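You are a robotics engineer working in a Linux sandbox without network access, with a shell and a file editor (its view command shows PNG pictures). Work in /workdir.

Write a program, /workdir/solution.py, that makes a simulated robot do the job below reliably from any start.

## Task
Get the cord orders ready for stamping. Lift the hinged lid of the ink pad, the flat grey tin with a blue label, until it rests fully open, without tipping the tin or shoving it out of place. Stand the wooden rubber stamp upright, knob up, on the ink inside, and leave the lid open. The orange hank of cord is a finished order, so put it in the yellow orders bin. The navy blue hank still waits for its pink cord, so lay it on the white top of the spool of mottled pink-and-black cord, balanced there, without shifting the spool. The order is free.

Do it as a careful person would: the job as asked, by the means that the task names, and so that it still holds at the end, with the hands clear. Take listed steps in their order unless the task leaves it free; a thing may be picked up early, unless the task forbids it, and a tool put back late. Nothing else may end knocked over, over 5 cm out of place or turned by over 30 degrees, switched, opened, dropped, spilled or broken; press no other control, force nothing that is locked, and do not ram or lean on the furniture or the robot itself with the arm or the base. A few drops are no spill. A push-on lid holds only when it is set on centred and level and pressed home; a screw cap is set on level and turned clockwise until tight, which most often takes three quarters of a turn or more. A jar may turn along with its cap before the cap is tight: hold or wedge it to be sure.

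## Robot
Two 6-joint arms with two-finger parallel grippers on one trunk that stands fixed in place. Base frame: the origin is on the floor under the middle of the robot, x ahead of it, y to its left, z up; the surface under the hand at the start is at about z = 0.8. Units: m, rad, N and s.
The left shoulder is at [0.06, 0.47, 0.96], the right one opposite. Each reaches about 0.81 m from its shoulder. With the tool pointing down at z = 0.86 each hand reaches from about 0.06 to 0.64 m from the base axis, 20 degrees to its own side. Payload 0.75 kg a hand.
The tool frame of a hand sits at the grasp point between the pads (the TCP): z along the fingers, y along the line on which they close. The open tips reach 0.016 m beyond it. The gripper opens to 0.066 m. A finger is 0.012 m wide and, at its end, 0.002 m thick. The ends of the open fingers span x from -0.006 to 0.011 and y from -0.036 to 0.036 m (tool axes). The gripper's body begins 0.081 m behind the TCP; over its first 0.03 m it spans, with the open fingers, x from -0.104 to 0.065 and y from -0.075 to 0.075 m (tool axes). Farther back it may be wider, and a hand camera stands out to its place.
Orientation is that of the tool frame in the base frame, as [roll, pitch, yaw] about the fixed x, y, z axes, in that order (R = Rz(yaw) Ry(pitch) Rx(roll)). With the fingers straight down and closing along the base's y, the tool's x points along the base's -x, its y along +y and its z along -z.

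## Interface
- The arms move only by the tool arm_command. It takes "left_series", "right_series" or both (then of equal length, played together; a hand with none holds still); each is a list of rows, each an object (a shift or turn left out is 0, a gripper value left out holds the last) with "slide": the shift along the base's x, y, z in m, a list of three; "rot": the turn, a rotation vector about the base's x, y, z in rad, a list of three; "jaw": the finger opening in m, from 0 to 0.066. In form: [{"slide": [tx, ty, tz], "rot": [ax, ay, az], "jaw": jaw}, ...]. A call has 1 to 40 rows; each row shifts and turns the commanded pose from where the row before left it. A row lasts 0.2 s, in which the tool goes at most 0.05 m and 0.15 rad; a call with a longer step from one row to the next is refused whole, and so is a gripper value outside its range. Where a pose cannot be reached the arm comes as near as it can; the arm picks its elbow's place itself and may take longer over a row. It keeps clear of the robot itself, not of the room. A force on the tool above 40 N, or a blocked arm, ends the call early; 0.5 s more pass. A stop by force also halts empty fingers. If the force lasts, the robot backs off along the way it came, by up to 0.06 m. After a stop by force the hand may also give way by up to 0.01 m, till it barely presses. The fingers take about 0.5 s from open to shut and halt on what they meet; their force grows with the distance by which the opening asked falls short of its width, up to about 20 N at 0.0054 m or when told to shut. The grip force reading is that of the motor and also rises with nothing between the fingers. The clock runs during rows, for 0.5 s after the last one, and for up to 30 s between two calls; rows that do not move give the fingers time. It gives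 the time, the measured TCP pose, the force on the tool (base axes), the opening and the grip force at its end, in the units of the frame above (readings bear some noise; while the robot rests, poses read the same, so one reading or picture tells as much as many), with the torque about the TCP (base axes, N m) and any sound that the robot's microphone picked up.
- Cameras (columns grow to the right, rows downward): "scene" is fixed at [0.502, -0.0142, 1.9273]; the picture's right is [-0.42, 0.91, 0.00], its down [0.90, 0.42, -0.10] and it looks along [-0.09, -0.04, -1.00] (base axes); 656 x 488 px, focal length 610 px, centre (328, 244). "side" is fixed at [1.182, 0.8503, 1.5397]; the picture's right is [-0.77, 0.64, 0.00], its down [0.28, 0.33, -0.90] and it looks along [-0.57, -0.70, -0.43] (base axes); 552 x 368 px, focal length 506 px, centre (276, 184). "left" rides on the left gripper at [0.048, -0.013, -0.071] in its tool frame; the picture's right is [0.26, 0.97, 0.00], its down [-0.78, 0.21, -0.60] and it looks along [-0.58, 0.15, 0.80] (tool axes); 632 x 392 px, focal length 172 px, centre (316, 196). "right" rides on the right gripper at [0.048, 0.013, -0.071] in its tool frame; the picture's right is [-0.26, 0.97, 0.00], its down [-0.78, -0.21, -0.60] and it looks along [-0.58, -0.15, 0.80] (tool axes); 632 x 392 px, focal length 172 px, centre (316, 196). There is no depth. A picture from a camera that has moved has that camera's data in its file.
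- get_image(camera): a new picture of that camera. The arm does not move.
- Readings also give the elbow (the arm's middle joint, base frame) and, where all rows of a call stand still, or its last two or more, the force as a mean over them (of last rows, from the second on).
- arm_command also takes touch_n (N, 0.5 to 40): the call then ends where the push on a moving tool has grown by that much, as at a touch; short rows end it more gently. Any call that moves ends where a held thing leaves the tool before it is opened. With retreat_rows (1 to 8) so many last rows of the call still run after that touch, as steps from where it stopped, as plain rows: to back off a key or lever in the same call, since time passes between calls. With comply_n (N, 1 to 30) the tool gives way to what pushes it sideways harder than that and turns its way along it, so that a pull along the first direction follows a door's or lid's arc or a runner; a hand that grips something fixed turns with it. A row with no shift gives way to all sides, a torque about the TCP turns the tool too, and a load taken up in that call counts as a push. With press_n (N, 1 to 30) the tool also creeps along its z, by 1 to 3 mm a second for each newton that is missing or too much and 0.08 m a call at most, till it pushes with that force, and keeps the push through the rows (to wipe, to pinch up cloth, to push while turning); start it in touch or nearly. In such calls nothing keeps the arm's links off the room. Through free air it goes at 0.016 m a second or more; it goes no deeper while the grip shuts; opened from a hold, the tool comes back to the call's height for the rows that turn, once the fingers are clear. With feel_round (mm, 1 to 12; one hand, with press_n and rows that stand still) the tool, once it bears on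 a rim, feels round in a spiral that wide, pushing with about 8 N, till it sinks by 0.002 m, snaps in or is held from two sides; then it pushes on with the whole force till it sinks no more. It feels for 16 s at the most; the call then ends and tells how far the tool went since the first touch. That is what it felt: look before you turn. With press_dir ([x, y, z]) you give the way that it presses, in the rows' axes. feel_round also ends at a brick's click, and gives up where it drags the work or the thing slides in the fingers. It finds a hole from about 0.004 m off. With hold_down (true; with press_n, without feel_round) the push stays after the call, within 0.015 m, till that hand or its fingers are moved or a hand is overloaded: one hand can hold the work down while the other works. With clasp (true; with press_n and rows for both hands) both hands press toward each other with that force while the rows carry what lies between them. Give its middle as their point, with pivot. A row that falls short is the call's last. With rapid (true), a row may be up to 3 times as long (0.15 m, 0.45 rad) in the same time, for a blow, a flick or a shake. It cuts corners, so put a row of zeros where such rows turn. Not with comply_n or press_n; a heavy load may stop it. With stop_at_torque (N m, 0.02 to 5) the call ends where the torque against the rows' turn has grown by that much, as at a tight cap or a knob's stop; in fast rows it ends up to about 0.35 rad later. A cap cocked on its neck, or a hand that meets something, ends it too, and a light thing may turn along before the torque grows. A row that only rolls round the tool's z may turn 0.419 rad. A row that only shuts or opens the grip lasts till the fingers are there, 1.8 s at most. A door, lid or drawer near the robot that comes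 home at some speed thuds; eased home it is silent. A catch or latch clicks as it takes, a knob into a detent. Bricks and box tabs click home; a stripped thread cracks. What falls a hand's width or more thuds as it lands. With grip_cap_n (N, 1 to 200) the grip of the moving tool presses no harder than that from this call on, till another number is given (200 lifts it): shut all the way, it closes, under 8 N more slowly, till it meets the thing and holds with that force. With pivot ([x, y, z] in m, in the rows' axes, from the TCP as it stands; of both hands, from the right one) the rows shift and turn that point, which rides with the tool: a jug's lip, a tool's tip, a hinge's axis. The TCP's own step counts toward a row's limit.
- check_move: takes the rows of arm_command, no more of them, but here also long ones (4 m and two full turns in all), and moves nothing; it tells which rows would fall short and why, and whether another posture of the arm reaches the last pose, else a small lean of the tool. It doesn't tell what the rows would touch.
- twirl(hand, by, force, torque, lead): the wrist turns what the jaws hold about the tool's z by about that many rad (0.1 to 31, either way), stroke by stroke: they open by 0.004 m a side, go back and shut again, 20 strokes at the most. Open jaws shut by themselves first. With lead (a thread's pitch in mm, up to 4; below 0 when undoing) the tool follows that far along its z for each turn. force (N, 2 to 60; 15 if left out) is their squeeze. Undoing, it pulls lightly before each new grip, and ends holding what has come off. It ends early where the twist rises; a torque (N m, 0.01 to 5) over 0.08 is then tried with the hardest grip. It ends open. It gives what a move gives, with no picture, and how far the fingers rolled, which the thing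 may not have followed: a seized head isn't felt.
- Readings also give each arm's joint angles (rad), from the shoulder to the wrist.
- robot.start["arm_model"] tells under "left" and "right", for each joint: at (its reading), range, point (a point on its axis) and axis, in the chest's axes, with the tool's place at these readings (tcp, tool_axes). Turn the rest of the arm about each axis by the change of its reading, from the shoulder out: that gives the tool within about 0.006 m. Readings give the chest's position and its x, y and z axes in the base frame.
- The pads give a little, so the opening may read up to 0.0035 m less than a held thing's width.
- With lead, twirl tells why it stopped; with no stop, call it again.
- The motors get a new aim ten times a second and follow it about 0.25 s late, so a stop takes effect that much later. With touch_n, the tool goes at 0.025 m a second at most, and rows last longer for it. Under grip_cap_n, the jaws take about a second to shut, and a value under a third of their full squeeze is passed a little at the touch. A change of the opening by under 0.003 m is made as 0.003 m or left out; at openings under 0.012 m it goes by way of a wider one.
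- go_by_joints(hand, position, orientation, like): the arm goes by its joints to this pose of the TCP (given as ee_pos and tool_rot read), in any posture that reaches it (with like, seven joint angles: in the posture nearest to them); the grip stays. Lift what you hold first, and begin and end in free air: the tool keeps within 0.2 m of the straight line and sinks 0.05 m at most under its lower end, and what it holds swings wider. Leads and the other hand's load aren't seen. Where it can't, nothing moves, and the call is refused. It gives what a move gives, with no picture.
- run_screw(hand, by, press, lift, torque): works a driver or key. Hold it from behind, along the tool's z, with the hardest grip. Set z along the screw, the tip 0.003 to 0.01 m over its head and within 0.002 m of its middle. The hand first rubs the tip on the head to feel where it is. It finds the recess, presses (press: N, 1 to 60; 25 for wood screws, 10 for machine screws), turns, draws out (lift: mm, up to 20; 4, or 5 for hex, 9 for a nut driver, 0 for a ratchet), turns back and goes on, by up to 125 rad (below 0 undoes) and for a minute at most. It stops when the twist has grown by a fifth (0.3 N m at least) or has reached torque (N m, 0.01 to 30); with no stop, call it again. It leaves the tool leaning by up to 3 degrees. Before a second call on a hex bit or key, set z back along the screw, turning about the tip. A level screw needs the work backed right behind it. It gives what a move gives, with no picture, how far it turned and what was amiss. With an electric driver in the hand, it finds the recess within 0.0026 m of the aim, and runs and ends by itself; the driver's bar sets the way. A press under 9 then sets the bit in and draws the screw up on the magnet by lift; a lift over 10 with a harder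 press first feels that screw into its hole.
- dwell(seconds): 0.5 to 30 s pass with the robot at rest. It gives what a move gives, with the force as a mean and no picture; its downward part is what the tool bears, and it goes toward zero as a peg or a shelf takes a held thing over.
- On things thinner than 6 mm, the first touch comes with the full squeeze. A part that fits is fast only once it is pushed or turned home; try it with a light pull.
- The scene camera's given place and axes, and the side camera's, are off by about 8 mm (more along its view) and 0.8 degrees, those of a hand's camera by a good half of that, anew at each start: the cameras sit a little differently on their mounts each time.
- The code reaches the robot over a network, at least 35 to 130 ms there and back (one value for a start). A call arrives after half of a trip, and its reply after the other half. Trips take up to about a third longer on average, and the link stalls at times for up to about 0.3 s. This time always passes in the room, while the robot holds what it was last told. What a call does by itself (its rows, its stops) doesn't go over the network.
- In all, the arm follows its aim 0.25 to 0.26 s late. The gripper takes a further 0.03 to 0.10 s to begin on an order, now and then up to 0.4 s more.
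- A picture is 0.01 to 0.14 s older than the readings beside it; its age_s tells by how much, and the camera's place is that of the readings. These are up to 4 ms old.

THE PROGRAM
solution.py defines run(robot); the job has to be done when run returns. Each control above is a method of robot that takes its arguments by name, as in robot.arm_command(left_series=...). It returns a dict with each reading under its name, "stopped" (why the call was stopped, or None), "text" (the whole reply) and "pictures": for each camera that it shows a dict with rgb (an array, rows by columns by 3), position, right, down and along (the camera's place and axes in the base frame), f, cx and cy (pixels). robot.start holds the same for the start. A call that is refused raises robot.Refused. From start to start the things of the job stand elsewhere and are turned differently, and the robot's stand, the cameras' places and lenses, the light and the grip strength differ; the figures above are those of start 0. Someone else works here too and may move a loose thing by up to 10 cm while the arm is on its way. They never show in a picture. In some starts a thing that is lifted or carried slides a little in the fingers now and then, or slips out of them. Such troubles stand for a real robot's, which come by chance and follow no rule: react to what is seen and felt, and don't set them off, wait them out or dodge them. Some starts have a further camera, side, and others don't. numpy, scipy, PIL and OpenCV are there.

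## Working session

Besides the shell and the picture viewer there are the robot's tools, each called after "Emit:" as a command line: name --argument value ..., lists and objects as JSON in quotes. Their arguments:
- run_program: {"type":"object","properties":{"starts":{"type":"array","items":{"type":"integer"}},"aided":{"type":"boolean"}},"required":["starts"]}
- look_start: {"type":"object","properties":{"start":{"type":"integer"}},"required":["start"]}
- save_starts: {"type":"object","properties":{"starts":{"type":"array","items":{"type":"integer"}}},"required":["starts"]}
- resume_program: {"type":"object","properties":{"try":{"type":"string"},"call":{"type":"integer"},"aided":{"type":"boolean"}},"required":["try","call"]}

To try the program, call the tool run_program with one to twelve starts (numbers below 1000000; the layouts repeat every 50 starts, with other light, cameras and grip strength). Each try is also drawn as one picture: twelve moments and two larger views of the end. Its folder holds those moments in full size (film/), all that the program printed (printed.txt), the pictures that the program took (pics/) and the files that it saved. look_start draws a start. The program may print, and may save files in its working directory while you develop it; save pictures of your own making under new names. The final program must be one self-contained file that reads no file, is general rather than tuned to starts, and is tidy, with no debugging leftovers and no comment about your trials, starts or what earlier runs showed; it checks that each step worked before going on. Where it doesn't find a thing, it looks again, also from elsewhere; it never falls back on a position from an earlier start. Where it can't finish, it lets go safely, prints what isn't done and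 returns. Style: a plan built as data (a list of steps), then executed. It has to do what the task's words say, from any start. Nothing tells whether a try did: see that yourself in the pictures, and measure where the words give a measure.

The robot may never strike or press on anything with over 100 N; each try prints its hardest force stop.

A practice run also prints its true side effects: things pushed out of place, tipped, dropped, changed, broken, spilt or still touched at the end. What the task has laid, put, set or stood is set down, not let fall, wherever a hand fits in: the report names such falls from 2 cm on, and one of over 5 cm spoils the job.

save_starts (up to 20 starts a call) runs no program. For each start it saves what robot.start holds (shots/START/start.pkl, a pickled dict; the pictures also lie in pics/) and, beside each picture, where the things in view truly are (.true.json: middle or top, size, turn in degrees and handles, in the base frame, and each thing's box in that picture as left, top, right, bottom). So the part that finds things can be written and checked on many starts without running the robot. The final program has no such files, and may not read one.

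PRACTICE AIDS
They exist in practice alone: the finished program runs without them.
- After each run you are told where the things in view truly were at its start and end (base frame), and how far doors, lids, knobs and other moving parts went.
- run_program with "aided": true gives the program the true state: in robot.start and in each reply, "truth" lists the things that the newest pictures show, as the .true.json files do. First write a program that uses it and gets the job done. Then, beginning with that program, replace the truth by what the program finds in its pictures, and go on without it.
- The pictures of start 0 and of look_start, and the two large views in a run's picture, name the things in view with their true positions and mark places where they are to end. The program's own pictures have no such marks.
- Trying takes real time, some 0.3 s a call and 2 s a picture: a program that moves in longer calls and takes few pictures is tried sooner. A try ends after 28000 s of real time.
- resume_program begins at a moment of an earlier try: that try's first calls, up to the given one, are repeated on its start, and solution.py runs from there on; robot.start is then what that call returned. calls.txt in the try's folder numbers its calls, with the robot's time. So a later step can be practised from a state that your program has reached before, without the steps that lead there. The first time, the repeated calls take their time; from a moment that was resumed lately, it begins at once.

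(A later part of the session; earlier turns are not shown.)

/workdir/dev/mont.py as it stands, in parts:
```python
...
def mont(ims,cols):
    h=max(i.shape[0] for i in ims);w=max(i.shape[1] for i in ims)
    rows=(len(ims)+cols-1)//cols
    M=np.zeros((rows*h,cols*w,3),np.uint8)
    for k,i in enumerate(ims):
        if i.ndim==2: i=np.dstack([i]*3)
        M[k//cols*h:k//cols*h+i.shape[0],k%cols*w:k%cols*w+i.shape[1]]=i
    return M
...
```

```bash
cd /workdir; cat dev/vis0.py dev/vis1.py dev/arm0.py
```

```text
import cv2
from scipy import ndimage as ndi
from scipy.optimize import least_squares
class Cam:
    def __init__(s,pic):
        s.rgb=pic['rgb'].astype(np.float32); s.p=np.array(pic['position'],float)
        U,_,V=np.linalg.svd(np.array([pic['right'],pic['down'],pic['along']],float).T); s.R=U@V
        s.f=pic['f']; s.c=np.array([pic['cx'],pic['cy']])-0.5
    def proj(s,X):
        Y=(np.asarray(X)-s.p)@s.R; return s.c+s.f*Y[...,:2]/Y[...,2:]
    def ray(s,uv):
        uv=np.asarray(uv,float); return np.concatenate([(uv-s.c)/s.f,np.ones(uv.shape[:-1]+(1,))],-1)@s.R.T
    def hit(s,uv,z):
        d=s.ray(uv); return s.p+d*((z-s.p[2])/d[...,2:])
def samp(im,uv): return ndi.map_coordinates(im,[uv[...,1],uv[...,0]],order=1,mode='nearest')
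def label_quad(cam,near):
    b=cam.rgb[...,2]-cam.rgb[...,0]; m=(b>55)&(cam.rgb[...,2]>1.35*cam.rgb[...,1])
    lab,n=ndi.label(ndi.binary_fill_holes(m)); best=None
    for i in range(1,n+1):
        v,u=np.nonzero(lab==i)
        if len(u)<100: continue
        P=cam.hit(np.c_[u,v],0.819); d=np.linalg.norm(P.mean(0)[:2]-near[:2])
        if best is None or d<best[0]: best=(d,P)
    box=cv2.boxPoints(cv2.minAreaRect((best[1][:,:2]*1000).astype(np.float32)))/1000
    Q=cam.proj(np.c_[box,np.full(4,0.819)])
    for w in (5,2.5,2):
        L=[]
        for i in range(4):
            a,c=Q[i],Q[(i+1)%4]; t=unit(c-a); nn=np.array([t[1],-t[0]]); nn*=np.sign(nn@(a-Q.mean(0)))
            P=a+np.linspace(.1,.9,25)[:,None]*(c-a); o=np.arange(-w,w+.01,.25)
            pr=samp(b,P[:,None]+o[None,:,None]*nn); g=np.maximum(-np.diff(pr,axis=1),0)**2
            off=(g*(o[1:]+o[:-1])/2).sum(1)/(g.sum(1)+1e-9); E=P+off[:,None]*nn
            vx,vy,x0,y0=cv2.fitLine(E.astype(np.float32),cv2.DIST_HUBER,0.3,.001,.001).ravel(); L.append(np.array([vy,-vx,vx*y0-vy*x0]))
        Q=np.array([np.cross(L[i-1],L[i]) for i in range(4)]); Q=Q[:,:2]/Q[:,2:]
    return Q
def mount(a):
    g=1 if a=='left' else -1
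    M=np.array([[0.256*g,0.9667,0],[-0.7757,0.2055*g,-0.5968],[-0.5769,0.1527*g,0.8024]]).T
    U,_,V=np.linalg.svd(M); return np.array([0.048,-0.013*g,-0.071]),U@V
def at(cam,p,R):
    c=Cam.__new__(Cam); c.__dict__.update(cam.__dict__); c.p=p; c.R=R; return c
def seg(cam,P,Q,inside,n,lo=.08,hi=.92):
    P,Q=np.array(P,float),np.array(Q,float)
    u=cam.proj(P+np.linspace(lo,hi,n)[:,None]*(Q-P)); d=unit(u[-1]-u[0]); nn=np.array([d[1],-d[0]])
    return u,np.tile(nn*np.sign(nn@(u[0]-cam.proj(inside))),(n,1))
def edges(im,uv,n,w):
    o=np.arange(-w-1,w+1.01,.5); p=samp(im,uv[:,None]+o[None,:,None]*n[:,None]); g=p[:,2:]-p[:,:-2]; oo=o[1:-1]
    k=np.clip(g.argmax(1),1,len(oo)-2); i=np.arange(len(k)); a,b,c=g[i,k-1],g[i,k],g[i,k+1]
    return uv+n*(oo[k]+np.clip(.25*(a-c)/np.minimum(a-2*b+c,-1e-6),-.5,.5))[:,None],b
def fit(outline,ims,x,sig,reaches,free,x0=None,keep=None):
    x=np.array(x,float); x0=np.zeros_like(x) if x0 is None else x0
    for w in reaches:
        O=outline(x); E=[edges(im,u,n,w) for im,(u,n) in zip(ims,O)]
        e=np.vstack([a for a,b in E]); N=np.vstack([n for u,n in O]); U=np.vstack([u for u,n in O])
        ok=samp(free,U)>.99
        if keep: ok&=keep(x)
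        W=np.clip(np.concatenate([b for a,b in E])/8-.3,0,1)*ok
        f=lambda x:((np.vstack([u for u,n in outline(x)])-e)*N).sum(1)
        for it in range(3):
            r=f(x); J=np.stack([(f(x+d*1e-3*sig)-r)*1e3 for d in np.eye(len(x))],1)
            ww=W/(1+(r/(w/4))**2)/0.5**2
            H=J.T@(J*ww[:,None])+np.eye(len(x)); x=x-sig*np.linalg.solve(H,J.T@(ww*r)+(x-x0)/sig)
    r=f(x); return x,((np.abs(r)<1)&(W>.3)).sum()/max(ok.sum(),1),np.linalg.inv(H)*np.outer(sig,sig),r[W>.3]
def finger_outline(cam,jaw):
    S=[]
    for g in(-1,1):
        h=jaw/2; A=[.0078,g*h,.016];B=[-.0016,g*h,.016];C=[-.0141,g*(h+.0033),-.02];A2=[.0078,g*(h+.0026),.016];D=[.0134,g*(h+.013),-.01]; c=np.mean([A,C,D],0)
        S+=[seg(cam,A,B,c,8,.25,.75),seg(cam,B,C,c,14,.1,1),seg(cam,A2,D,c,14,.1,1)]
    return np.vstack([s[0] for s in S]),np.vstack([s[1] for s in S])
def calib_mount(pic,a,jaw=0.066):
    cam=Cam(pic); p,R=mount(a); im=ndi.gaussian_filter(cam.rgb.max(2),.7)
    out=lambda x:[finger_outline(at(cam,p+x[:3],rv(x[3:])@R),jaw)]
    G=np.mgrid[-10.5:10.6:1.5,-9:9.1:1.5,-12:12.1:2].reshape(3,-1).T/1000
    uv0,n=out(np.zeros(6))[0]; Jm=np.stack([(out(e*1e-3)[0][0]-uv0)*1e3 for e in np.eye(6)[:3]])
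    U=uv0+np.einsum('gk,knd->gnd',G,Jm); cl=np.minimum(im,120); sc=(samp(cl,U+2.5*n)-samp(cl,U-2.5*n)).sum(1)
    x,q,C,r=fit(out,[im],np.r_[G[sc.argmax()],0,0,0],np.array([.004]*3+[.003]*3),(4,3,2,1.5),np.ones(im.shape))
    return p+x[:3],rv(x[3:])@R,q
FH=np.array([[.009,0,.017],[-.003,0,.017],[.009,.004,.017],[-.024,.005,-.045],[.02,.005,-.045],[.019,.036,-.038],[.02,.044,-.05],[.02,.044,-.062],[-.024,.044,-.062],[-.026,0.003,-.09],[.018,0.003,-.07]])
def free_mask(cam,mp,mR,jaw):
    c=at(cam,mp,mR); m=np.ones(cam.rgb.shape[:2],np.uint8)
    for g in(-1,1): cv2.fillConvexPoly(m,cv2.convexHull(np.round(c.proj((FH+[0,jaw/2,0])*[1,g,1])).astype(np.int32)),0)
    return cv2.erode(m,np.ones((7,7)),borderValue=0).astype(np.float32)
G0=np.array([.0357,.0154,0.,.0195,.0185])
def tin_outline(c,g=G0):
    a,b,dz,h,ht=g; cen=[0,-.002,h]
    L=[[-a,-.002-b,h+dz],[a,-.002-b,h+dz],[a,-.002+b,h+dz],[-a,-.002+b,h+dz]]
    S=[seg(c,L[i],L[(i+1)%4],cen,(24,12)[i%2]) for i in range(4)]
    T=[seg(c,P+[z],Q+[z],cc+[z],n) for P,Q,cc,z,n in (([-.055,-.038],[-.055,.034],[0,0],h,16),([.055,-.038],[.055,.034],[0,0],h,16),([-.055,-.038],[-.018,-.038],[0,0],h,8),([.018,-.038],[.055,-.038],[0,0],h,8),([-.055,.034],[-.042,.034],[0,0],h,3),([.042,.034],[.055,.034],[0,0],h,3),([-.015,-.048],[.015,-.048],[0,0],ht,8))]
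    return [(np.vstack([s[0] for s in Z]),np.vstack([s[1] for s in Z])) for Z in (S,T)]
def tin_keep(p):
    return np.repeat([True,p[0]>-.057,p[0]<.057,p[1]>-.04,p[1]<.036,p[1]>-.055],[72,16,16,16,6,8])
def between(a,b,t):
    r=Rot.from_matrix(b[1]@a[1].T).as_rotvec()
    return a[0]+np.multiply.outer(t,b[0]-a[0]),Rot.from_rotvec(np.multiply.outer(t,r)).as_matrix()@a[1]
LOG=[]
def note(*a): LOG.append(' '.join(str(x) for x in a)); open('notes.txt','w').write('\n'.join(LOG)+'\n')
class Arm(Kin):
    def __init__(s,robot,hand):
        Kin.__init__(s,robot.start,hand); s.r=robot; s.h=hand; s.last=robot.start; s.gap=np.zeros(6)
        s.mp,s.mR,q=calib_mount(robot.start['pictures'][hand],hand)
    def pose(s): return np.array(s.last[s.h+'_ee_pos']),Rot.from_euler('xyz',s.last[s.h+'_tool_rot']).as_matrix()
    def q(s): return s.ik(*s.pose())
    def width(s): return s.last[s.h+'_grip_width']
    def band(s,q):
        w=s.fk(q,True)[3]-s.S
        return np.array([.003,.010+.026*np.hypot(w[0],w[1]),.010,.0035,.0055,.003])
    def play(s,path,jaw=None,**kw):
        q=s.q(); gap=s.gap.copy(); ref=q.copy(); P=[s.fk(q+gap)]
        for k in path:
            go=np.abs(k-ref)>.0015; gap=np.where(go,np.sign(k-ref)*s.band(k),gap); ref=np.where(go,k,ref)
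            P.append(s.fk(k+gap))
        rows=[]
        for a,b in zip(P,P[1:]):
            d=b[0]-a[0]; r=Rot.from_matrix(b[1]@a[1].T).as_rotvec(); n=int(np.ceil(max(np.linalg.norm(d)/.049,np.linalg.norm(r)/.148,1e-3)))
            rows+=[dict(slide=(d/n).tolist(),rot=(r/n).tolist(),**({} if jaw is None else dict(jaw=jaw)))]*n
        for i in range(0,len(rows),40):
            s.last=s.r.arm_command(**{s.h+'_series':rows[i:i+40]},**kw)
            if s.last['stopped']: note('STOP',s.last['stopped']); s.gap=np.zeros(6); return s.last['stopped']
        now=s.q(); b=s.band(now)
        s.gap=np.where(((now-q)*np.sign(gap)>.004),gap,np.clip(gap+path[-1]-now,-b,b))
    def line(s,p,R,step=.03,jaw=None,**kw):
        a=s.pose(); n=int(np.ceil(max(np.linalg.norm(p-a[0])/step,Rot.from_matrix(R@a[1].T).magnitude()/.1,1e-3)))
        return s.play(s.ik(*between(a,(np.array(p),R),np.arange(1,n+1)/n)),jaw,**kw)
    def settle(s,p,R,tol=.0012,n=3):
        E=[]
        for i in range(n+1):
            e=s.pose()[0]-p; E.append(np.round(e*1e3,1))
            if np.linalg.norm(e)<tol or i==n: break
            s.line(p,R,.006)
        note('  settle',*E)
    def swing(s,p,R,jaw=None):
        q0=s.q(); q=s.ik(np.array(p),R); n=int(np.ceil(max((np.abs(q-q0)/[.07,.07,.09,.1,.1,.14]).max(),1e-3)))
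        return s.play(q0+np.outer(np.arange(1,n+1)/n,q-q0),jaw)
    def grip(s,jaw,n=1,**kw): s.last=s.r.arm_command(**{s.h+'_series':[dict(jaw=jaw)]*n},**kw)
def see_tin(arm,o,Rt):
    out=arm.r.get_image(camera=arm.h); p,R=arm.pose()
    cam=at(Cam(out['pictures'][arm.h]),p+R@arm.mp,R@arm.mR); fr=free_mask(cam,arm.mp,arm.mR,arm.width())
    def cm(x):
        Q=rv(x[3:6])@R; return at(cam,(p+x[:3]+Q@arm.mp-o)@Rt,Rt.T@Q@arm.mR)
    blue=ndi.gaussian_filter(cam.rgb[...,0]-cam.rgb[...,2],.6); lum=ndi.gaussian_filter(cam.rgb[...,1],.6)
    x=getattr(arm,'x',None)
    if x is None:
        Q=label_quad(cam,o); cq=cam.hit(Q,.8195).mean(0); x=np.r_[(o+Rt@[0,-.002,.0195]-cq),0,0,0]
    sig=np.array([.02]*3+[.06]*3)
    x,q,C,r=fit(lambda x:tin_outline(cm(x))[:1],[blue],x,sig,(10,6,3),fr)
    x,q,C,r=fit(lambda x:tin_outline(cm(x)),[blue,lum],x,sig,(3,2,1.5),fr,keep=lambda x:tin_keep(cm(x).p))
    arm.x=x; note('tin',np.round(x[:3]*1e3,1),np.round(np.degrees(x[3:]),1),round(q,2)); return x
def state(robot,tag,cam='side'):
    o=robot.get_image(camera=cam); l=truth(o,"ink pad's lid"); t=truth(o,'ink pad')
    note(tag,'lid',l and l['now'],'tin',t and (t['centre'],t['yaw'],t['tilt']))
```

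```bash
cd /workdir; tail -n 90 solution.py; cat dev/tab.py dev/mont.py dev/crop.py; cat shots/0/pics/000_scene.true.json | head -c 3500
```

```text
def tin_keep(p):
    return np.repeat([True,p[0]>-.057,p[0]<.057,p[1]>-.04,p[1]<.036,p[1]>-.055],[72,16,16,16,6,8])
def between(a,b,t):
    r=Rot.from_matrix(b[1]@a[1].T).as_rotvec()
    return a[0]+np.multiply.outer(t,b[0]-a[0]),Rot.from_rotvec(np.multiply.outer(t,r)).as_matrix()@a[1]
LOG=[]
def note(*a): LOG.append(' '.join(str(x) for x in a)); open('notes.txt','w').write('\n'.join(LOG)+'\n')
class Arm(Kin):
    def __init__(s,robot,hand):
        Kin.__init__(s,robot.start,hand); s.r=robot; s.h=hand; s.last=robot.start; s.gap=np.zeros(6)
        s.mp,s.mR,q=calib_mount(robot.start['pictures'][hand],hand)
    def pose(s): return np.array(s.last[s.h+'_ee_pos']),Rot.from_euler('xyz',s.last[s.h+'_tool_rot']).as_matrix()
    def q(s): return s.ik(*s.pose())
    def width(s): return s.last[s.h+'_grip_width']
    def band(s,q):
        w=s.fk(q,True)[3]-s.S
        return np.array([.003,.010+.026*np.hypot(w[0],w[1]),.010,.0035,.0055,.003])
    def play(s,path,jaw=None,**kw):
        q=s.q(); gap=s.gap.copy(); ref=q.copy(); P=[s.fk(q+gap)]
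        for k in path:
            go=np.abs(k-ref)>.0015; gap=np.where(go,np.sign(k-ref)*s.band(k),gap); ref=np.where(go,k,ref)
            P.append(s.fk(k+gap))
        rows=[]
        for a,b in zip(P,P[1:]):
            d=b[0]-a[0]; r=Rot.from_matrix(b[1]@a[1].T).as_rotvec(); n=int(np.ceil(max(np.linalg.norm(d)/.049,np.linalg.norm(r)/.148,1e-3)))
            rows+=[dict(slide=(d/n).tolist(),rot=(r/n).tolist(),**({} if jaw is None else dict(jaw=jaw)))]*n
        for i in range(0,len(rows),40):
            s.last=s.r.arm_command(**{s.h+'_series':rows[i:i+40]},**kw)
            if s.last['stopped']: note('STOP',s.last['stopped']); s.gap=np.zeros(6); return s.last['stopped']
        now=s.q(); b=s.band(now)
        s.gap=np.where(((now-q)*np.sign(gap)>.004),gap,np.clip(gap+path[-1]-now,-b,b))
    def line(s,p,R,step=.03,jaw=None,**kw):
        a=s.pose(); n=int(np.ceil(max(np.linalg.norm(p-a[0])/step,Rot.from_matrix(R@a[1].T).magnitude()/.1,1e-3)))
        return s.play(s.ik(*between(a,(np.array(p),R),np.arange(1,n+1)/n)),jaw,**kw)
    def settle(s,p,R,tol=.0012,n=3):
        E=[]
        for i in range(n+1):
            e=s.pose()[0]-p; E.append(np.round(e*1e3,1))
            if np.linalg.norm(e)<tol or i==n: break
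            s.line(p,R,.006)
        note('  settle',*E)
    def swing(s,p,R,jaw=None):
        q0=s.q(); q=s.ik(np.array(p),R); n=int(np.ceil(max((np.abs(q-q0)/[.07,.07,.09,.1,.1,.14]).max(),1e-3)))
        return s.play(q0+np.outer(np.arange(1,n+1)/n,q-q0),jaw)
    def grip(s,jaw,n=1,**kw): s.last=s.r.arm_command(**{s.h+'_series':[dict(jaw=jaw)]*n},**kw)
def see_tin(arm,o,Rt):
    out=arm.r.get_image(camera=arm.h); p,R=arm.pose()
    cam=at(Cam(out['pictures'][arm.h]),p+R@arm.mp,R@arm.mR); fr=free_mask(cam,arm.mp,arm.mR,arm.width())
    def cm(x):
        Q=rv(x[3:6])@R; return at(cam,(p+x[:3]+Q@arm.mp-o)@Rt,Rt.T@Q@arm.mR)
    blue=ndi.gaussian_filter(cam.rgb[...,0]-cam.rgb[...,2],.6); lum=ndi.gaussian_filter(cam.rgb[...,1],.6)
    x=getattr(arm,'x',None)
    if x is None:
        Q=label_quad(cam,o); cq=cam.hit(Q,.8195).mean(0); x=np.r_[(o+Rt@[0,-.002,.0195]-cq),0,0,0]
    sig=np.array([.02]*3+[.06]*3)
    x,q,C,r=fit(lambda x:tin_outline(cm(x))[:1],[blue],x,sig,(10,6,3),fr)
    x,q,C,r=fit(lambda x:tin_outline(cm(x)),[blue,lum],x,sig,(3,2,1.5),fr,keep=lambda x:tin_keep(cm(x).p))
    arm.x=x; note('tin',np.round(x[:3]*1e3,1),np.round(np.degrees(x[3:]),1),round(q,2)); return x
def state(robot,tag,cam='side'):
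    o=robot.get_image(camera=cam); l=truth(o,"ink pad's lid"); t=truth(o,'ink pad')
    note(tag,'lid',l and l['now'],'tin',t and (t['centre'],t['yaw'],t['tilt']))
def run(robot):
    A={h:Arm(robot,h) for h in('left','right')}
    t=truth(robot.start,'ink pad'); o=np.array(t['centre'][:2]+[.8]); Rt=Rz(np.radians(t['yaw']))
    hand,al,th,sg={343:('right',0,30,1),333:('left',0,30,1),297:('left',-80,30,1)}[round(o[0]*1e3)]
    A['left'].swing([.25,.45,1.1],DOWN); A['right'].swing([.25,-.45,1.1],DOWN)
    a=A[hand]; al,th=np.radians([al,th]); u=np.array([np.sin(al),-np.cos(al),0]); ez=np.array([0,0,1.])
    C=np.array([.015*np.clip(al/.45,-1,1),-.048,.016])
    best=None
    for sg in(1,-1):
        z=-u*np.sin(th)-ez*np.cos(th); y=sg*(u*np.cos(th)-ez*np.sin(th)); R=Rt@np.c_[np.cross(y,z),y,z]
        q=a.ik(o+Rt@C,R); note(sg,q)
        if best is None or abs(q[5])<best[0]: best=(abs(q[5]),sg,R)
    _,sg,R=best; hook=np.array([.003,sg*.034,.004])
    def tgt(P):
        x=getattr(a,'x',np.zeros(6)); return o+Rt@P-R@hook-x[:3],rv(-x[3:])@R
    a.swing(*tgt(C+u*.015+ez*.17)); a.line(*tgt(C+u*.015+ez*.07)); see_tin(a,o,Rt)
    T=tgt(C+u*.012+ez*.025); a.line(*T,.015); a.settle(*T,.002); see_tin(a,o,Rt)
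    T=tgt(C+u*.010); a.line(*T,.006); a.settle(*T); see_tin(a,o,Rt)
    T=tgt(C); a.line(*T,.003); a.settle(*T); see_tin(a,o,Rt); state(robot,'in')
    H=np.array([0,.036,.017])
    def arc(f):
        d=about(0,-np.radians(f))@((C-H)*[1,1-0.2*np.clip((f-10)/80,0,1),1]); return tgt(H+d)
    for f0,f1 in((0,15),(15,40)):
        a.play([a.ik(*arc(f)) for f in np.arange(f0+2.5,f1+.1,2.5)]); note(f1,'err',(a.pose()[0]-arc(f1)[0])*1e3); robot.get_image(camera=hand); state(robot,f1)
    a.play([a.ik(*arc(f)) for f in np.arange(37.5,24,-2.5)]); state(robot,'back 25')
    for f0,f1 in((25,70),(70,95),(95,110),(110,125)):
        a.play([a.ik(*arc(f)) for f in np.arange(f0+2.5,f1+.1,2.5)]); note(f1,'err',(a.pose()[0]-arc(f1)[0])*1e3); robot.get_image(camera=hand); state(robot,f1)
    p,Q=a.pose(); a.line(p+Rt@[0,-.03,.03],Q,.01); a.line(p+Rt@[0,-.05,.08],Q); state(robot,'end'); robot.get_image(camera=hand)
    a.swing([.25,.45*-a.sg,1.1],DOWN); state(robot,'end','scene')
import pickle,json,glob,os,numpy as np
for s in range(50):
    if not os.path.exists(f'shots/{s}'): continue
    d=pickle.load(open(f'shots/{s}/start.pkl','rb'))
    T={}
    for f in glob.glob(f'shots/{s}/pics/*.true.json'):
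        for t in json.load(open(f))['things']: T[t['name']]=t
    sc=[t['name'] for t in json.load(open(f'shots/{s}/pics/000_scene.true.json'))['things']]
    print('==',s,list(d['pictures']),d['left_ee_pos'],d['right_ee_pos'],d['arm_model']['left']['point'][0], d['pictures']['scene']['position'],d['pictures']['scene']['f'],d['pictures']['left']['f'])
    for n,t in T.items():
        print('   ',n[:14].ljust(14),t['centre'],t.get('size'),t.get('yaw'),t.get('tilt'),t.get('handles',''),t.get('pivot',''),t.get('shut_open',''),'' if n in sc else 'NOT IN SCENE')
import sys,cv2,numpy as np
def mont(ims,cols):
    h=max(i.shape[0] for i in ims);w=max(i.shape[1] for i in ims)
    rows=(len(ims)+cols-1)//cols
    M=np.zeros((rows*h,cols*w,3),np.uint8)
    for k,i in enumerate(ims):
        if i.ndim==2: i=np.dstack([i]*3)
        M[k//cols*h:k//cols*h+i.shape[0],k%cols*w:k%cols*w+i.shape[1]]=i
    return M
if __name__=='__main__':
    cv2.imwrite(sys.argv[1],mont([cv2.imread(f) for f in sys.argv[3:]],int(sys.argv[2])))
import sys,cv2,json,numpy as np
sys.path.insert(0,'dev')
from mont import mont
def crops(name,cam,starts,pad=14,size=320):
    out=[]
    for s in starts:
        try: T=json.load(open(f'shots/{s}/pics/000_{cam}.true.json'))['things']
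        except: continue
        im=cv2.imread(f'shots/{s}/pics/000_{cam}.png')
        for t in T:
            if t['name']==name:
                l,tp,r,b=t['box'];cx=(l+r)//2;cy=(tp+b)//2;h=max(r-l,b-tp)//2+pad
                c=cv2.getRectSubPix(im,(2*h,2*h),(cx,cy))
                c=cv2.resize(c,(size,size),interpolation=cv2.INTER_CUBIC)
                c=(255*(c/255.)**0.7).astype(np.uint8)
                cv2.putText(c,f'{s}',(3,15),0,.5,(0,255,0))
                out.append(c)
    return out
if __name__=='__main__':
    o=crops("ink pad",'scene',range(5))+crops("ink pad",'side',range(15))[:10]+crops("ink pad",'left',range(5))[:5]+crops("rubber stamp",'side',range(5))
    cv2.imwrite('/tmp/m.png',mont(o,5))
{"time_s": 0.0, "things": [{"name": "ink pad's lid", "centre": [0.343, 0.091, 0.818], "handles": [[0.339, 0.053, 0.818]], "moves": "turns", "axis": [-1.0, 0.09, 0.0], "pivot": [0.346, 0.132, 0.817], "now": -0.0, "shut_open": [0.0, 130.0], "box": [384, 220, 447, 290]}, {"name": "rubber stamp", "centre": [0.469, 0.25, 0.839], "size": [0.062, 0.032, 0.078], "yaw": 72.0, "tilt": 0, "foot_top_z": [0.8, 0.878], "box": [447, 336, 483, 371]}, {"name": "ink pad", "centre": [0.343, 0.096, 0.808], "size": [0.11, 0.076, 0.017], "yaw": -5.0, "tilt": 0, "foot_top_z": [0.8, 0.817], "box": [385, 223, 445, 290]}, {"name": "orange hank of cord", "centre": [0.519, -0.055, 0.815], "size": [0.134, 0.029, 0.029], "yaw": -12.0, "tilt": 0, "foot_top_z": [0.8, 0.829], "box": [277, 276, 328, 340]}, {"name": "order bin", "centre": [0.591, -0.221, 0.862], "size": [0.15, 0.235, 0.125], "yaw": 97.0, "tilt": 0, "foot_top_z": [0.8, 0.925], "handles": [[0.705, -0.207, 0.865]], "box": [125, 225, 260, 386]}, {"name": "navy blue hank of cord", "centre": [0.4, 0.266, 0.815], "size": [0.134, 0.029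, 0.029], "yaw": 85.0, "tilt": 0, "foot_top_z": [0.8, 0.829], "box": [452, 299, 525, 347]}, {"name": "pink camouflage cord spool", "centre": [0.639, 0.081, 0.859], "size": [0.092, 0.091, 0.118], "yaw": -103.0, "tilt": 0, "foot_top_z": [0.8, 0.918], "box": [315, 374, 371, 438]}, {"name": "white cord spool", "centre": [0.647, 0.216, 0.856], "size": [0.1, 0.099, 0.112], "yaw": -90.0, "tilt": 0, "foot_top_z": [0.8, 0.912], "box": [380, 407, 447, 480]}]}
```

```bash
cd /workdir; python3 dev/mont.py /tmp/m.png 2 start0/pics/000_scene.png start0/pics/000_side.png start0/pics/000_left.png start0/pics/000_right.png; python3 dev/mont.py /tmp/m2.png 3 shots/{1,2,3,4,5,6}/pics/000_scene.png
```

```text
(no output)
```

View /tmp/m.png

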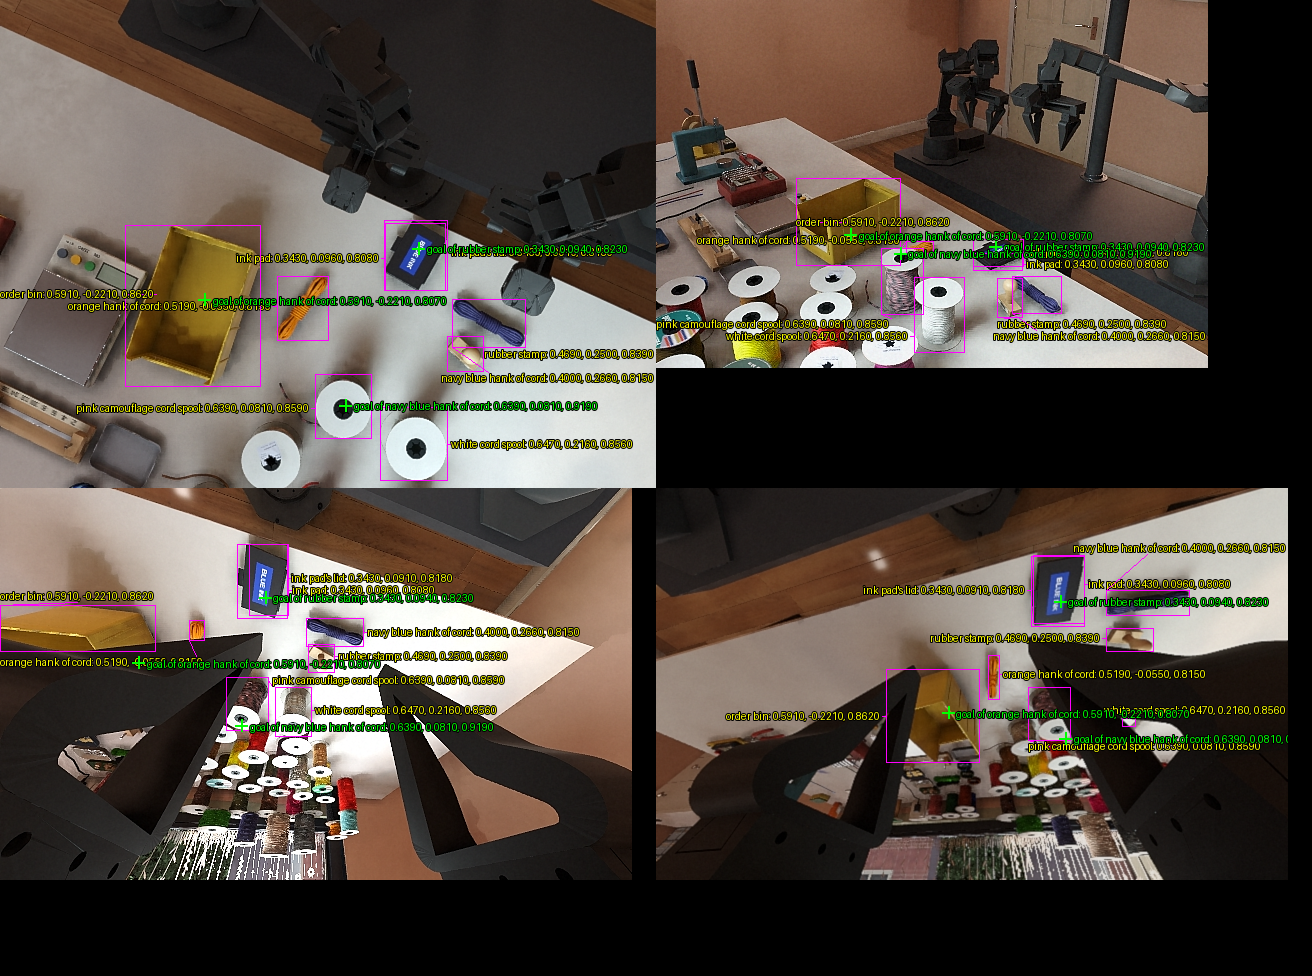

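View /tmp/m2.png

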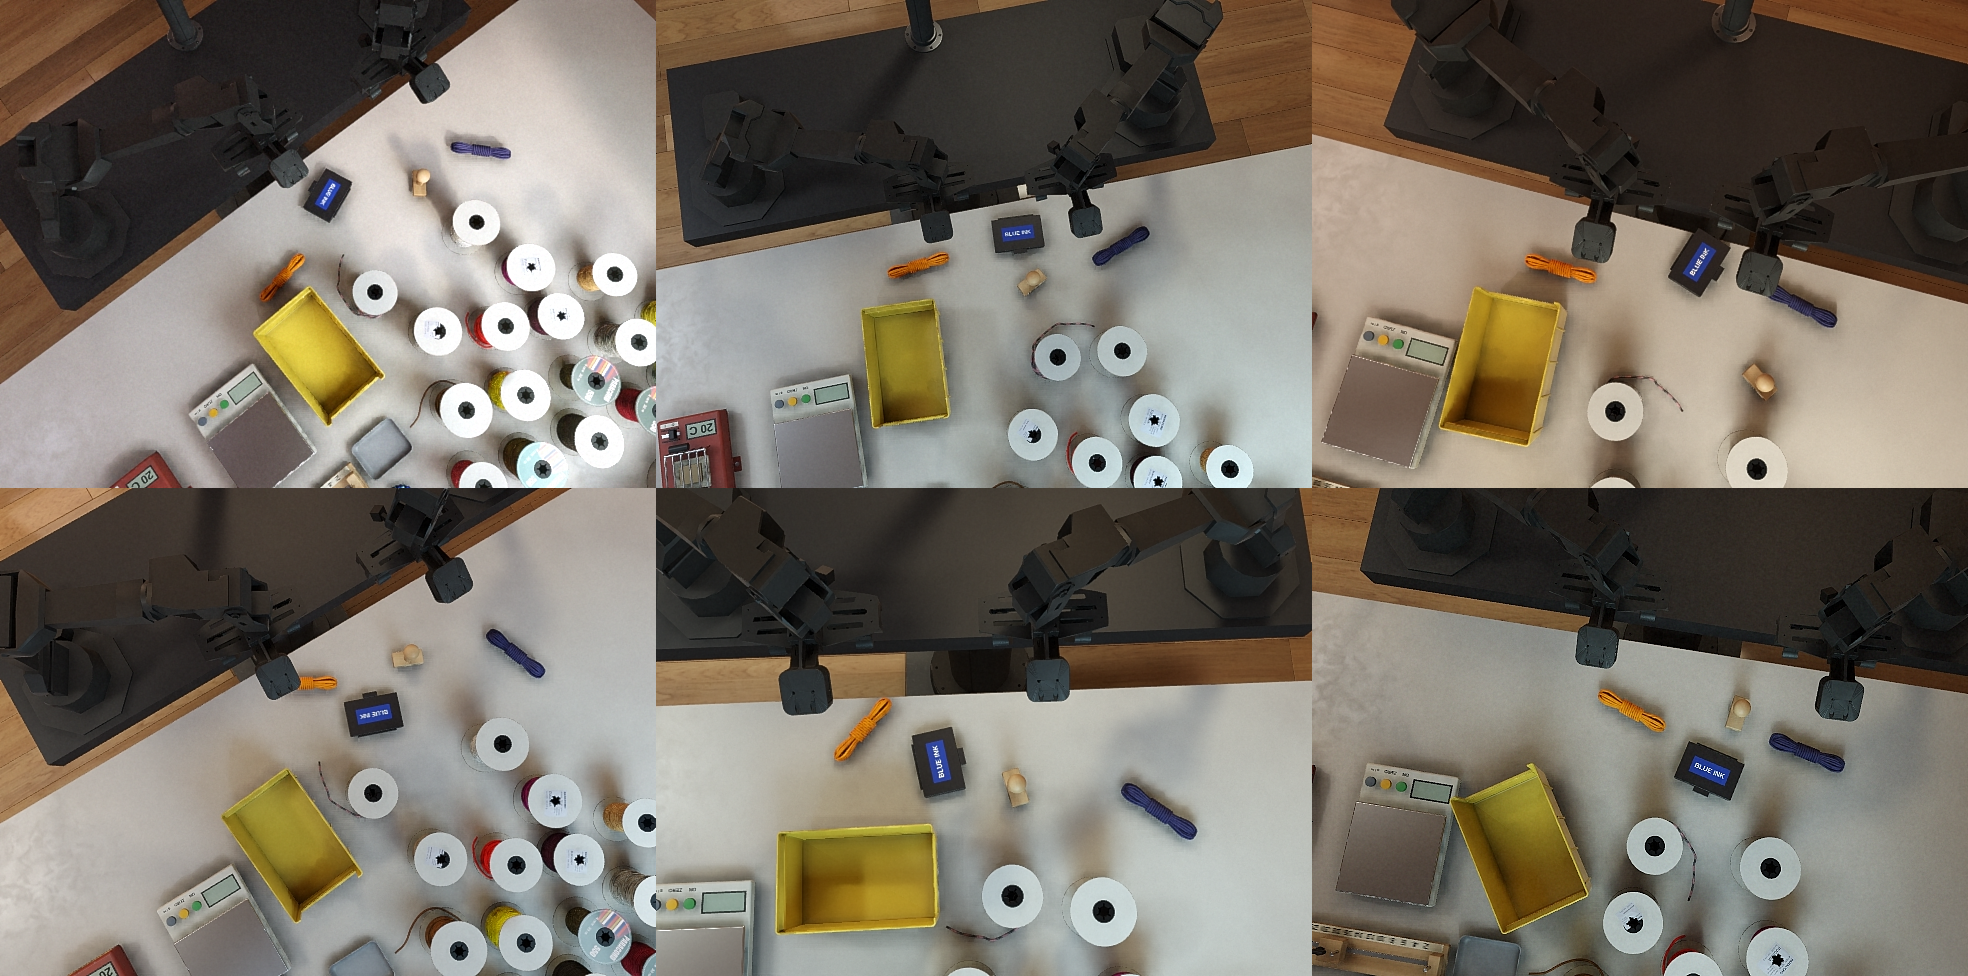

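```bash
cd /workdir; cat > dev/T.py <<'EOF'
import pickle,json,glob,os,numpy as np
NAMES={'ink pad':'tin',"ink pad's lid":'lid','rubber stamp':'stamp','orange hank of cord':'orange','navy blue hank of cord':'navy','order bin':'bin','pink camouflage cord spool':'pink','white cord spool':'white'}
def truths(s):
    T={}
    for f in sorted(glob.glob(f'/workdir/shots/{s}/pics/*.true.json')):
        for t in json.load(open(f))['things']: T[NAMES.get(t['name'],t['name'])]=t
    return T
def start(s): return pickle.load(open(f'/workdir/shots/{s}/start.pkl','rb'))
if __name__=='__main__':
    for s in range(35):
        T=truths(s); d=start(s)
        f=lambda k:'%s(%d,%d,%d)'%(k[0:2],T[k]['centre'][0]*1e3,T[k]['centre'][1]*1e3,T[k].get('yaw',0)) if k in T else k+'?'
        print(s,*[f(k) for k in('tin','stamp','orange','navy','bin','pink','white')],np.round(np.array(d['arm_model']['left']['point'][1])+d['chest position'],3),[k for k in T if k not in NAMES.values()])
EOF
python3 dev/T.py; python3 -c "
import pickle;d=pickle.load(open('shots/0/start.pkl','rb'));print(d['arm_model']['left']['range'])"
```

```text
0 ti(343,96,-5) st(469,250,72) or(519,-55,-12) na(400,266,85) bi(591,-221,97) pi(639,81,-103) wh(647,216,-90) [0.06 0.47 0.96] []
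1 ti(333,26,-68) st(440,213,-38) or(420,-176,100) na(470,379,44) bi(605,-213,92) pi(579,-46,150) wh(597,216,-90) [0.06 0.47 0.96] ['pink camouflage cord end']
2 ti(297,120,86) st(411,128,118) or(326,-109,-84) na(371,338,-71) bi(535,-163,87) pi(584,137,93) wh(597,266,-90) [0.06 0.47 0.96] ['pink camouflage cord end']
3 ti(275,49,162) st(460,209,56) or(354,-197,-91) na(306,251,77) bi(545,-228,-86) pi(569,-27,78) wh(597,216,-90) [0.06 0.47 0.96] ['pink camouflage cord end']
4 ti(423,3,-110) st(357,126,-113) or(292,-86,-120) na(464,322,-160) bi(552,-261,95) pi(550,-87,-177) wh(597,166,-90) [0.06 0.47 0.96] ['pink camouflage cord end']
5 ti(394,-83,-169) st(443,49,15) or(331,-211,138) na(493,289,53) bi(584,-202,-179) pi(619,31,-89) white? [0.06 0.47 0.96] []
6 ti(443,104,76) st(330,141,-8) or(357,-54,-110) na(383,276,-103) bi(628,-194,-57) pi(592,24,18) wh(597,216,-90) [0.06 0.47 0.96] ['pink camouflage cord end']
7 ti(299,4,-70) st(500,177,-15) or(457,-141,175) na(359,236,-143) bi(550,-280,-90) pi(579,38,-51) wh(597,166,-90) [0.06 0.47 0.96] []
8 ti(361,97,100) st(490,245,-65) or(304,-109,150) na(457,368,8) bi(608,-109,100) pi(561,93,138) wh(597,266,-90) [0.06 0.47 0.96] ['pink camouflage cord end', "scale's gram and metre key", "scale's ZERO key", "scale's ON key"]
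9 ti(305,62,116) st(313,236,96) or(309,-49,169) na(436,242,160) bi(587,-141,177) pi(587,138,62) wh(597,266,-90) [0.06 0.47 0.96] ['pink camouflage cord end']
10 ti(449,98,105) st(401,192,-2) or(434,-18,20) na(371,365,-44) bi(631,-173,-99) pi(600,60,-34) wh(647,266,-90) [0.06 0.47 0.96] []
11 ti(308,35,-115) st(424,122,96) or(340,-102,17) na(393,335,56) bi(580,-252,-2) pi(573,-11,173) wh(597,166,-90) [0.06 0.47 0.96] ['pink camouflage cord end']
12 ti(338,-9,-84) st(412,156,167) or(388,-183,-1) na(300,178,43) bi(626,-187,-105) pi(555,57,83) wh(597,216,-90) [0.06 0.47 0.96] ['pink camouflage cord end']
13 ti(338,19,24) st(365,312,-180) or(285,-94,18) na(476,357,-95) bi(550,-230,-90) pi(547,22,22) wh(597,216,-90) [0.06 0.47 0.96] ['pink camouflage cord end']
14 ti(395,-8,13) st(440,164,-88) or(399,-187,-116) na(472,390,-20) bi(621,-236,-94) pi(561,81,115) wh(597,216,-90) [0.06 0.47 0.96] ['pink camouflage cord end']
15 ti(406,-46,47) st(400,101,5) or(415,-187,-42) na(405,277,69) bi(648,-314,-84) pi(556,-31,138) wh(597,116,-90) [0.06 0.47 0.96] []
16 ti(419,8,-110) st(337,137,100) or(278,-173,-22) na(332,252,-146) bi(541,-207,95) pi(550,-45,-17) wh(597,216,-90) [0.06 0.47 0.96] ['pink camouflage cord end']
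17 ti(419,128,109) st(372,280,108) or(419,-138,88) na(385,387,13) bi(611,-167,89) pi(593,60,34) white? [0.06 0.47 0.96] []
18 ti(341,-23,150) st(438,123,41) or(392,-259,-173) na(434,260,26) bi(631,-240,-78) pi(540,11,163) wh(597,166,-90) [0.06 0.47 0.96] ['pink camouflage cord end']
19 ti(406,15,167) st(347,136,36) or(420,-247,-124) na(536,329,11) bi(613,-273,-85) pi(608,-23,-140) white? [0.06 0.47 0.96] []
20 ti(435,19,-56) st(310,168,-23) or(397,-226,-112) na(460,324,168) bi(581,-295,-93) pi(564,-28,91) wh(597,166,-90) [0.06 0.47 0.96] ['pink camouflage cord end']
21 ti(345,-66,27) st(420,197,4) or(515,-76,-48) na(315,258,-77) bi(550,-230,-90) pi(546,70,-38) wh(597,216,-90) [0.06 0.47 0.96] ['pink camouflage cord end']
22 ti(413,58,-2) st(292,190,-55) or(279,-50,-35) na(312,384,-135) bi(528,-202,-89) pi(568,61,14) wh(597,266,-90) [0.06 0.47 0.96] ['pink camouflage cord end']
23 ti(394,24,103) st(309,137,-5) or(303,-141,-43) na(364,314,-96) bi(604,-148,-70) pi(550,141,-99) wh(597,266,-90) [0.06 0.47 0.96] ['pink camouflage cord end']
24 ti(379,-28,-122) st(284,133,-60) or(334,-264,177) na(428,123,-136) bi(572,-299,-90) pi(543,-104,-87) wh(597,166,-90) [0.06 0.47 0.96] ['pink camouflage cord end']
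25 ti(461,-48,159) st(323,103,-69) or(390,-186,159) na(395,146,-79) bi(634,-291,-72) pi(603,-21,-88) wh(597,116,-90) [0.06 0.47 0.96] []
26 ti(465,-27,5) st(513,87,-118) or(412,-267,-83) na(507,209,-53) bi(592,-264,98) pi(621,-64,146) white? [0.06 0.47 0.96] []
27 ti(486,-21,100) st(312,292,141) or(334,-109,-171) na(351,397,158) bi(550,-180,-90) pi(549,114,25) white? [0.06 0.47 0.96] ['pink camouflage cord end']
28 ti(432,58,143) st(457,243,1) or(305,-46,175) na(328,345,106) bi(521,-171,-97) pi(603,126,-5) wh(597,266,-90) [0.06 0.47 0.96] ['pink camouflage cord end']
29 ti(408,68,165) st(298,261,66) or(329,-105,-143) na(486,269,-95) bi(566,-233,82) pi(559,-45,80) wh(597,216,-90) [0.06 0.47 0.96] ['pink camouflage cord end']
30 ti(429,-57,-81) st(332,61,160) or(279,-170,-68) na(369,237,-23) bi(550,-330,-90) pi(601,-64,-173) wh(597,116,-90) [0.06 0.47 0.96] ['pink camouflage cord end']
31 ti(269,26,10) st(371,177,-58) or(373,-105,45) na(311,302,94) bi(620,-234,97) pi(596,91,176) wh(597,216,-90) [0.06 0.47 0.96] ['pink camouflage cord end']
32 ti(413,-48,179) st(278,206,-59) or(361,-187,-171) na(395,178,85) bi(597,-227,-102) pi(567,75,-121) wh(597,216,-90) [0.06 0.47 0.96] ['pink camouflage cord end']
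33 ti(319,61,-2) st(370,209,61) or(472,51,-93) na(479,404,85) bi(610,-139,9) pi(581,99,-58) wh(597,266,-90) [0.06 0.47 0.96] []
34 ti(329,-5,-34) st(482,112,80) or(490,-10,99) na(458,318,4) bi(550,-225,-91) pi(579,94,81) wh(597,216,-90) [0.06 0.47 0.96] ['pink camouflage cord end']
[[-3.05433, 3.05433], [-1.81514, 1.22173], [0.0, 0.0], [0.03491, 3.10669], [-3.05433, 3.05433], [-1.8326, 2.19911], [-3.05433, 3.05433]]
```

```bash
cd /workdir; cat runs/006_start1/notes.txt | tail -22; ls runs/006_start1/pics/*.png | xargs -n1 basename | tr '\n' ' '
```

```text
  settle [-0.7  1.5 -0.4]
tin [ 2.2 -1.   3.4] [ 1.2 -3.4 -1.4] 0.96
  settle [ 0.   0.9 -1. ] [ 0.  -1.  -0.5]
tin [ 2.7 -0.9  3.5] [ 0.9 -3.5 -1.7] 0.98
  settle [ 1.  -0.7  1.3] [-0.1  0.6  0.3]
tin [ 1.8 -1.5  2.1] [ 1.5 -4.7 -1.8] 0.97
in lid 1.2 tin ([0.334, 0.026, 0.808], -68.0, 0)
15 err [ 0.6047 -2.1782  0.9455]
15 lid 16.2 tin ([0.335, 0.026, 0.808], -67.0, 0)
40 err [-1.041 -0.852 -0.13 ]
40 lid 39.9 tin ([0.338, 0.027, 0.808], -68.0, 0)
back 25 lid 40.5 tin ([0.338, 0.028, 0.808], -68.0, 0)
70 err [ 1.1888 -2.79    2.1965]
70 lid 72.5 tin ([0.339, 0.028, 0.808], -67.0, 0)
95 err [-0.0313 -0.1108 -1.3829]
95 lid 96.8 tin ([0.339, 0.028, 0.808], -67.0, 0)
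110 err [-0.3634 -0.4478 -1.0408]
110 lid 113.1 tin ([0.339, 0.028, 0.808], -67.0, 0)
125 err [-0.0027  1.2779 -0.072 ]
125 lid 130.0 tin ([0.339, 0.028, 0.809], -67.0, 0)
end lid 130.0 tin ([0.339, 0.028, 0.808], -68.0, 0)
end lid 130.0 tin ([0.339, 0.028, 0.808], -68.0, 0)
000_left.png 000_right.png 000_scene.png 000_side.png 007_left.png 009_left.png 012_left.png 016_left.png 017_side.png 019_left.png 020_side.png 023_left.png 024_side.png 026_side.png 029_left.png 030_side.png 032_left.png 033_side.png 035_left.png 036_side.png 039_left.png 040_side.png 043_side.png 044_left.png 047_scene.png 
```

```bash
cd /workdir; python3 - <<'EOF'
import cv2,numpy as np,sys
sys.path.insert(0,'dev'); from mont import mont
P='runs/006_start1/pics/'
g=lambda f:(255*(cv2.imread(P+f)/255.)**.6).astype(np.uint8)
s=g('047_scene.png')[130:270,230:456]; s=cv2.resize(s,(632,392),interpolation=cv2.INTER_CUBIC)
cv2.imwrite('/tmp/m.png',mont([g('023_left.png'),g('039_left.png'),g('044_left.png'),s],2))
EOF
```

```text
(no output)
```

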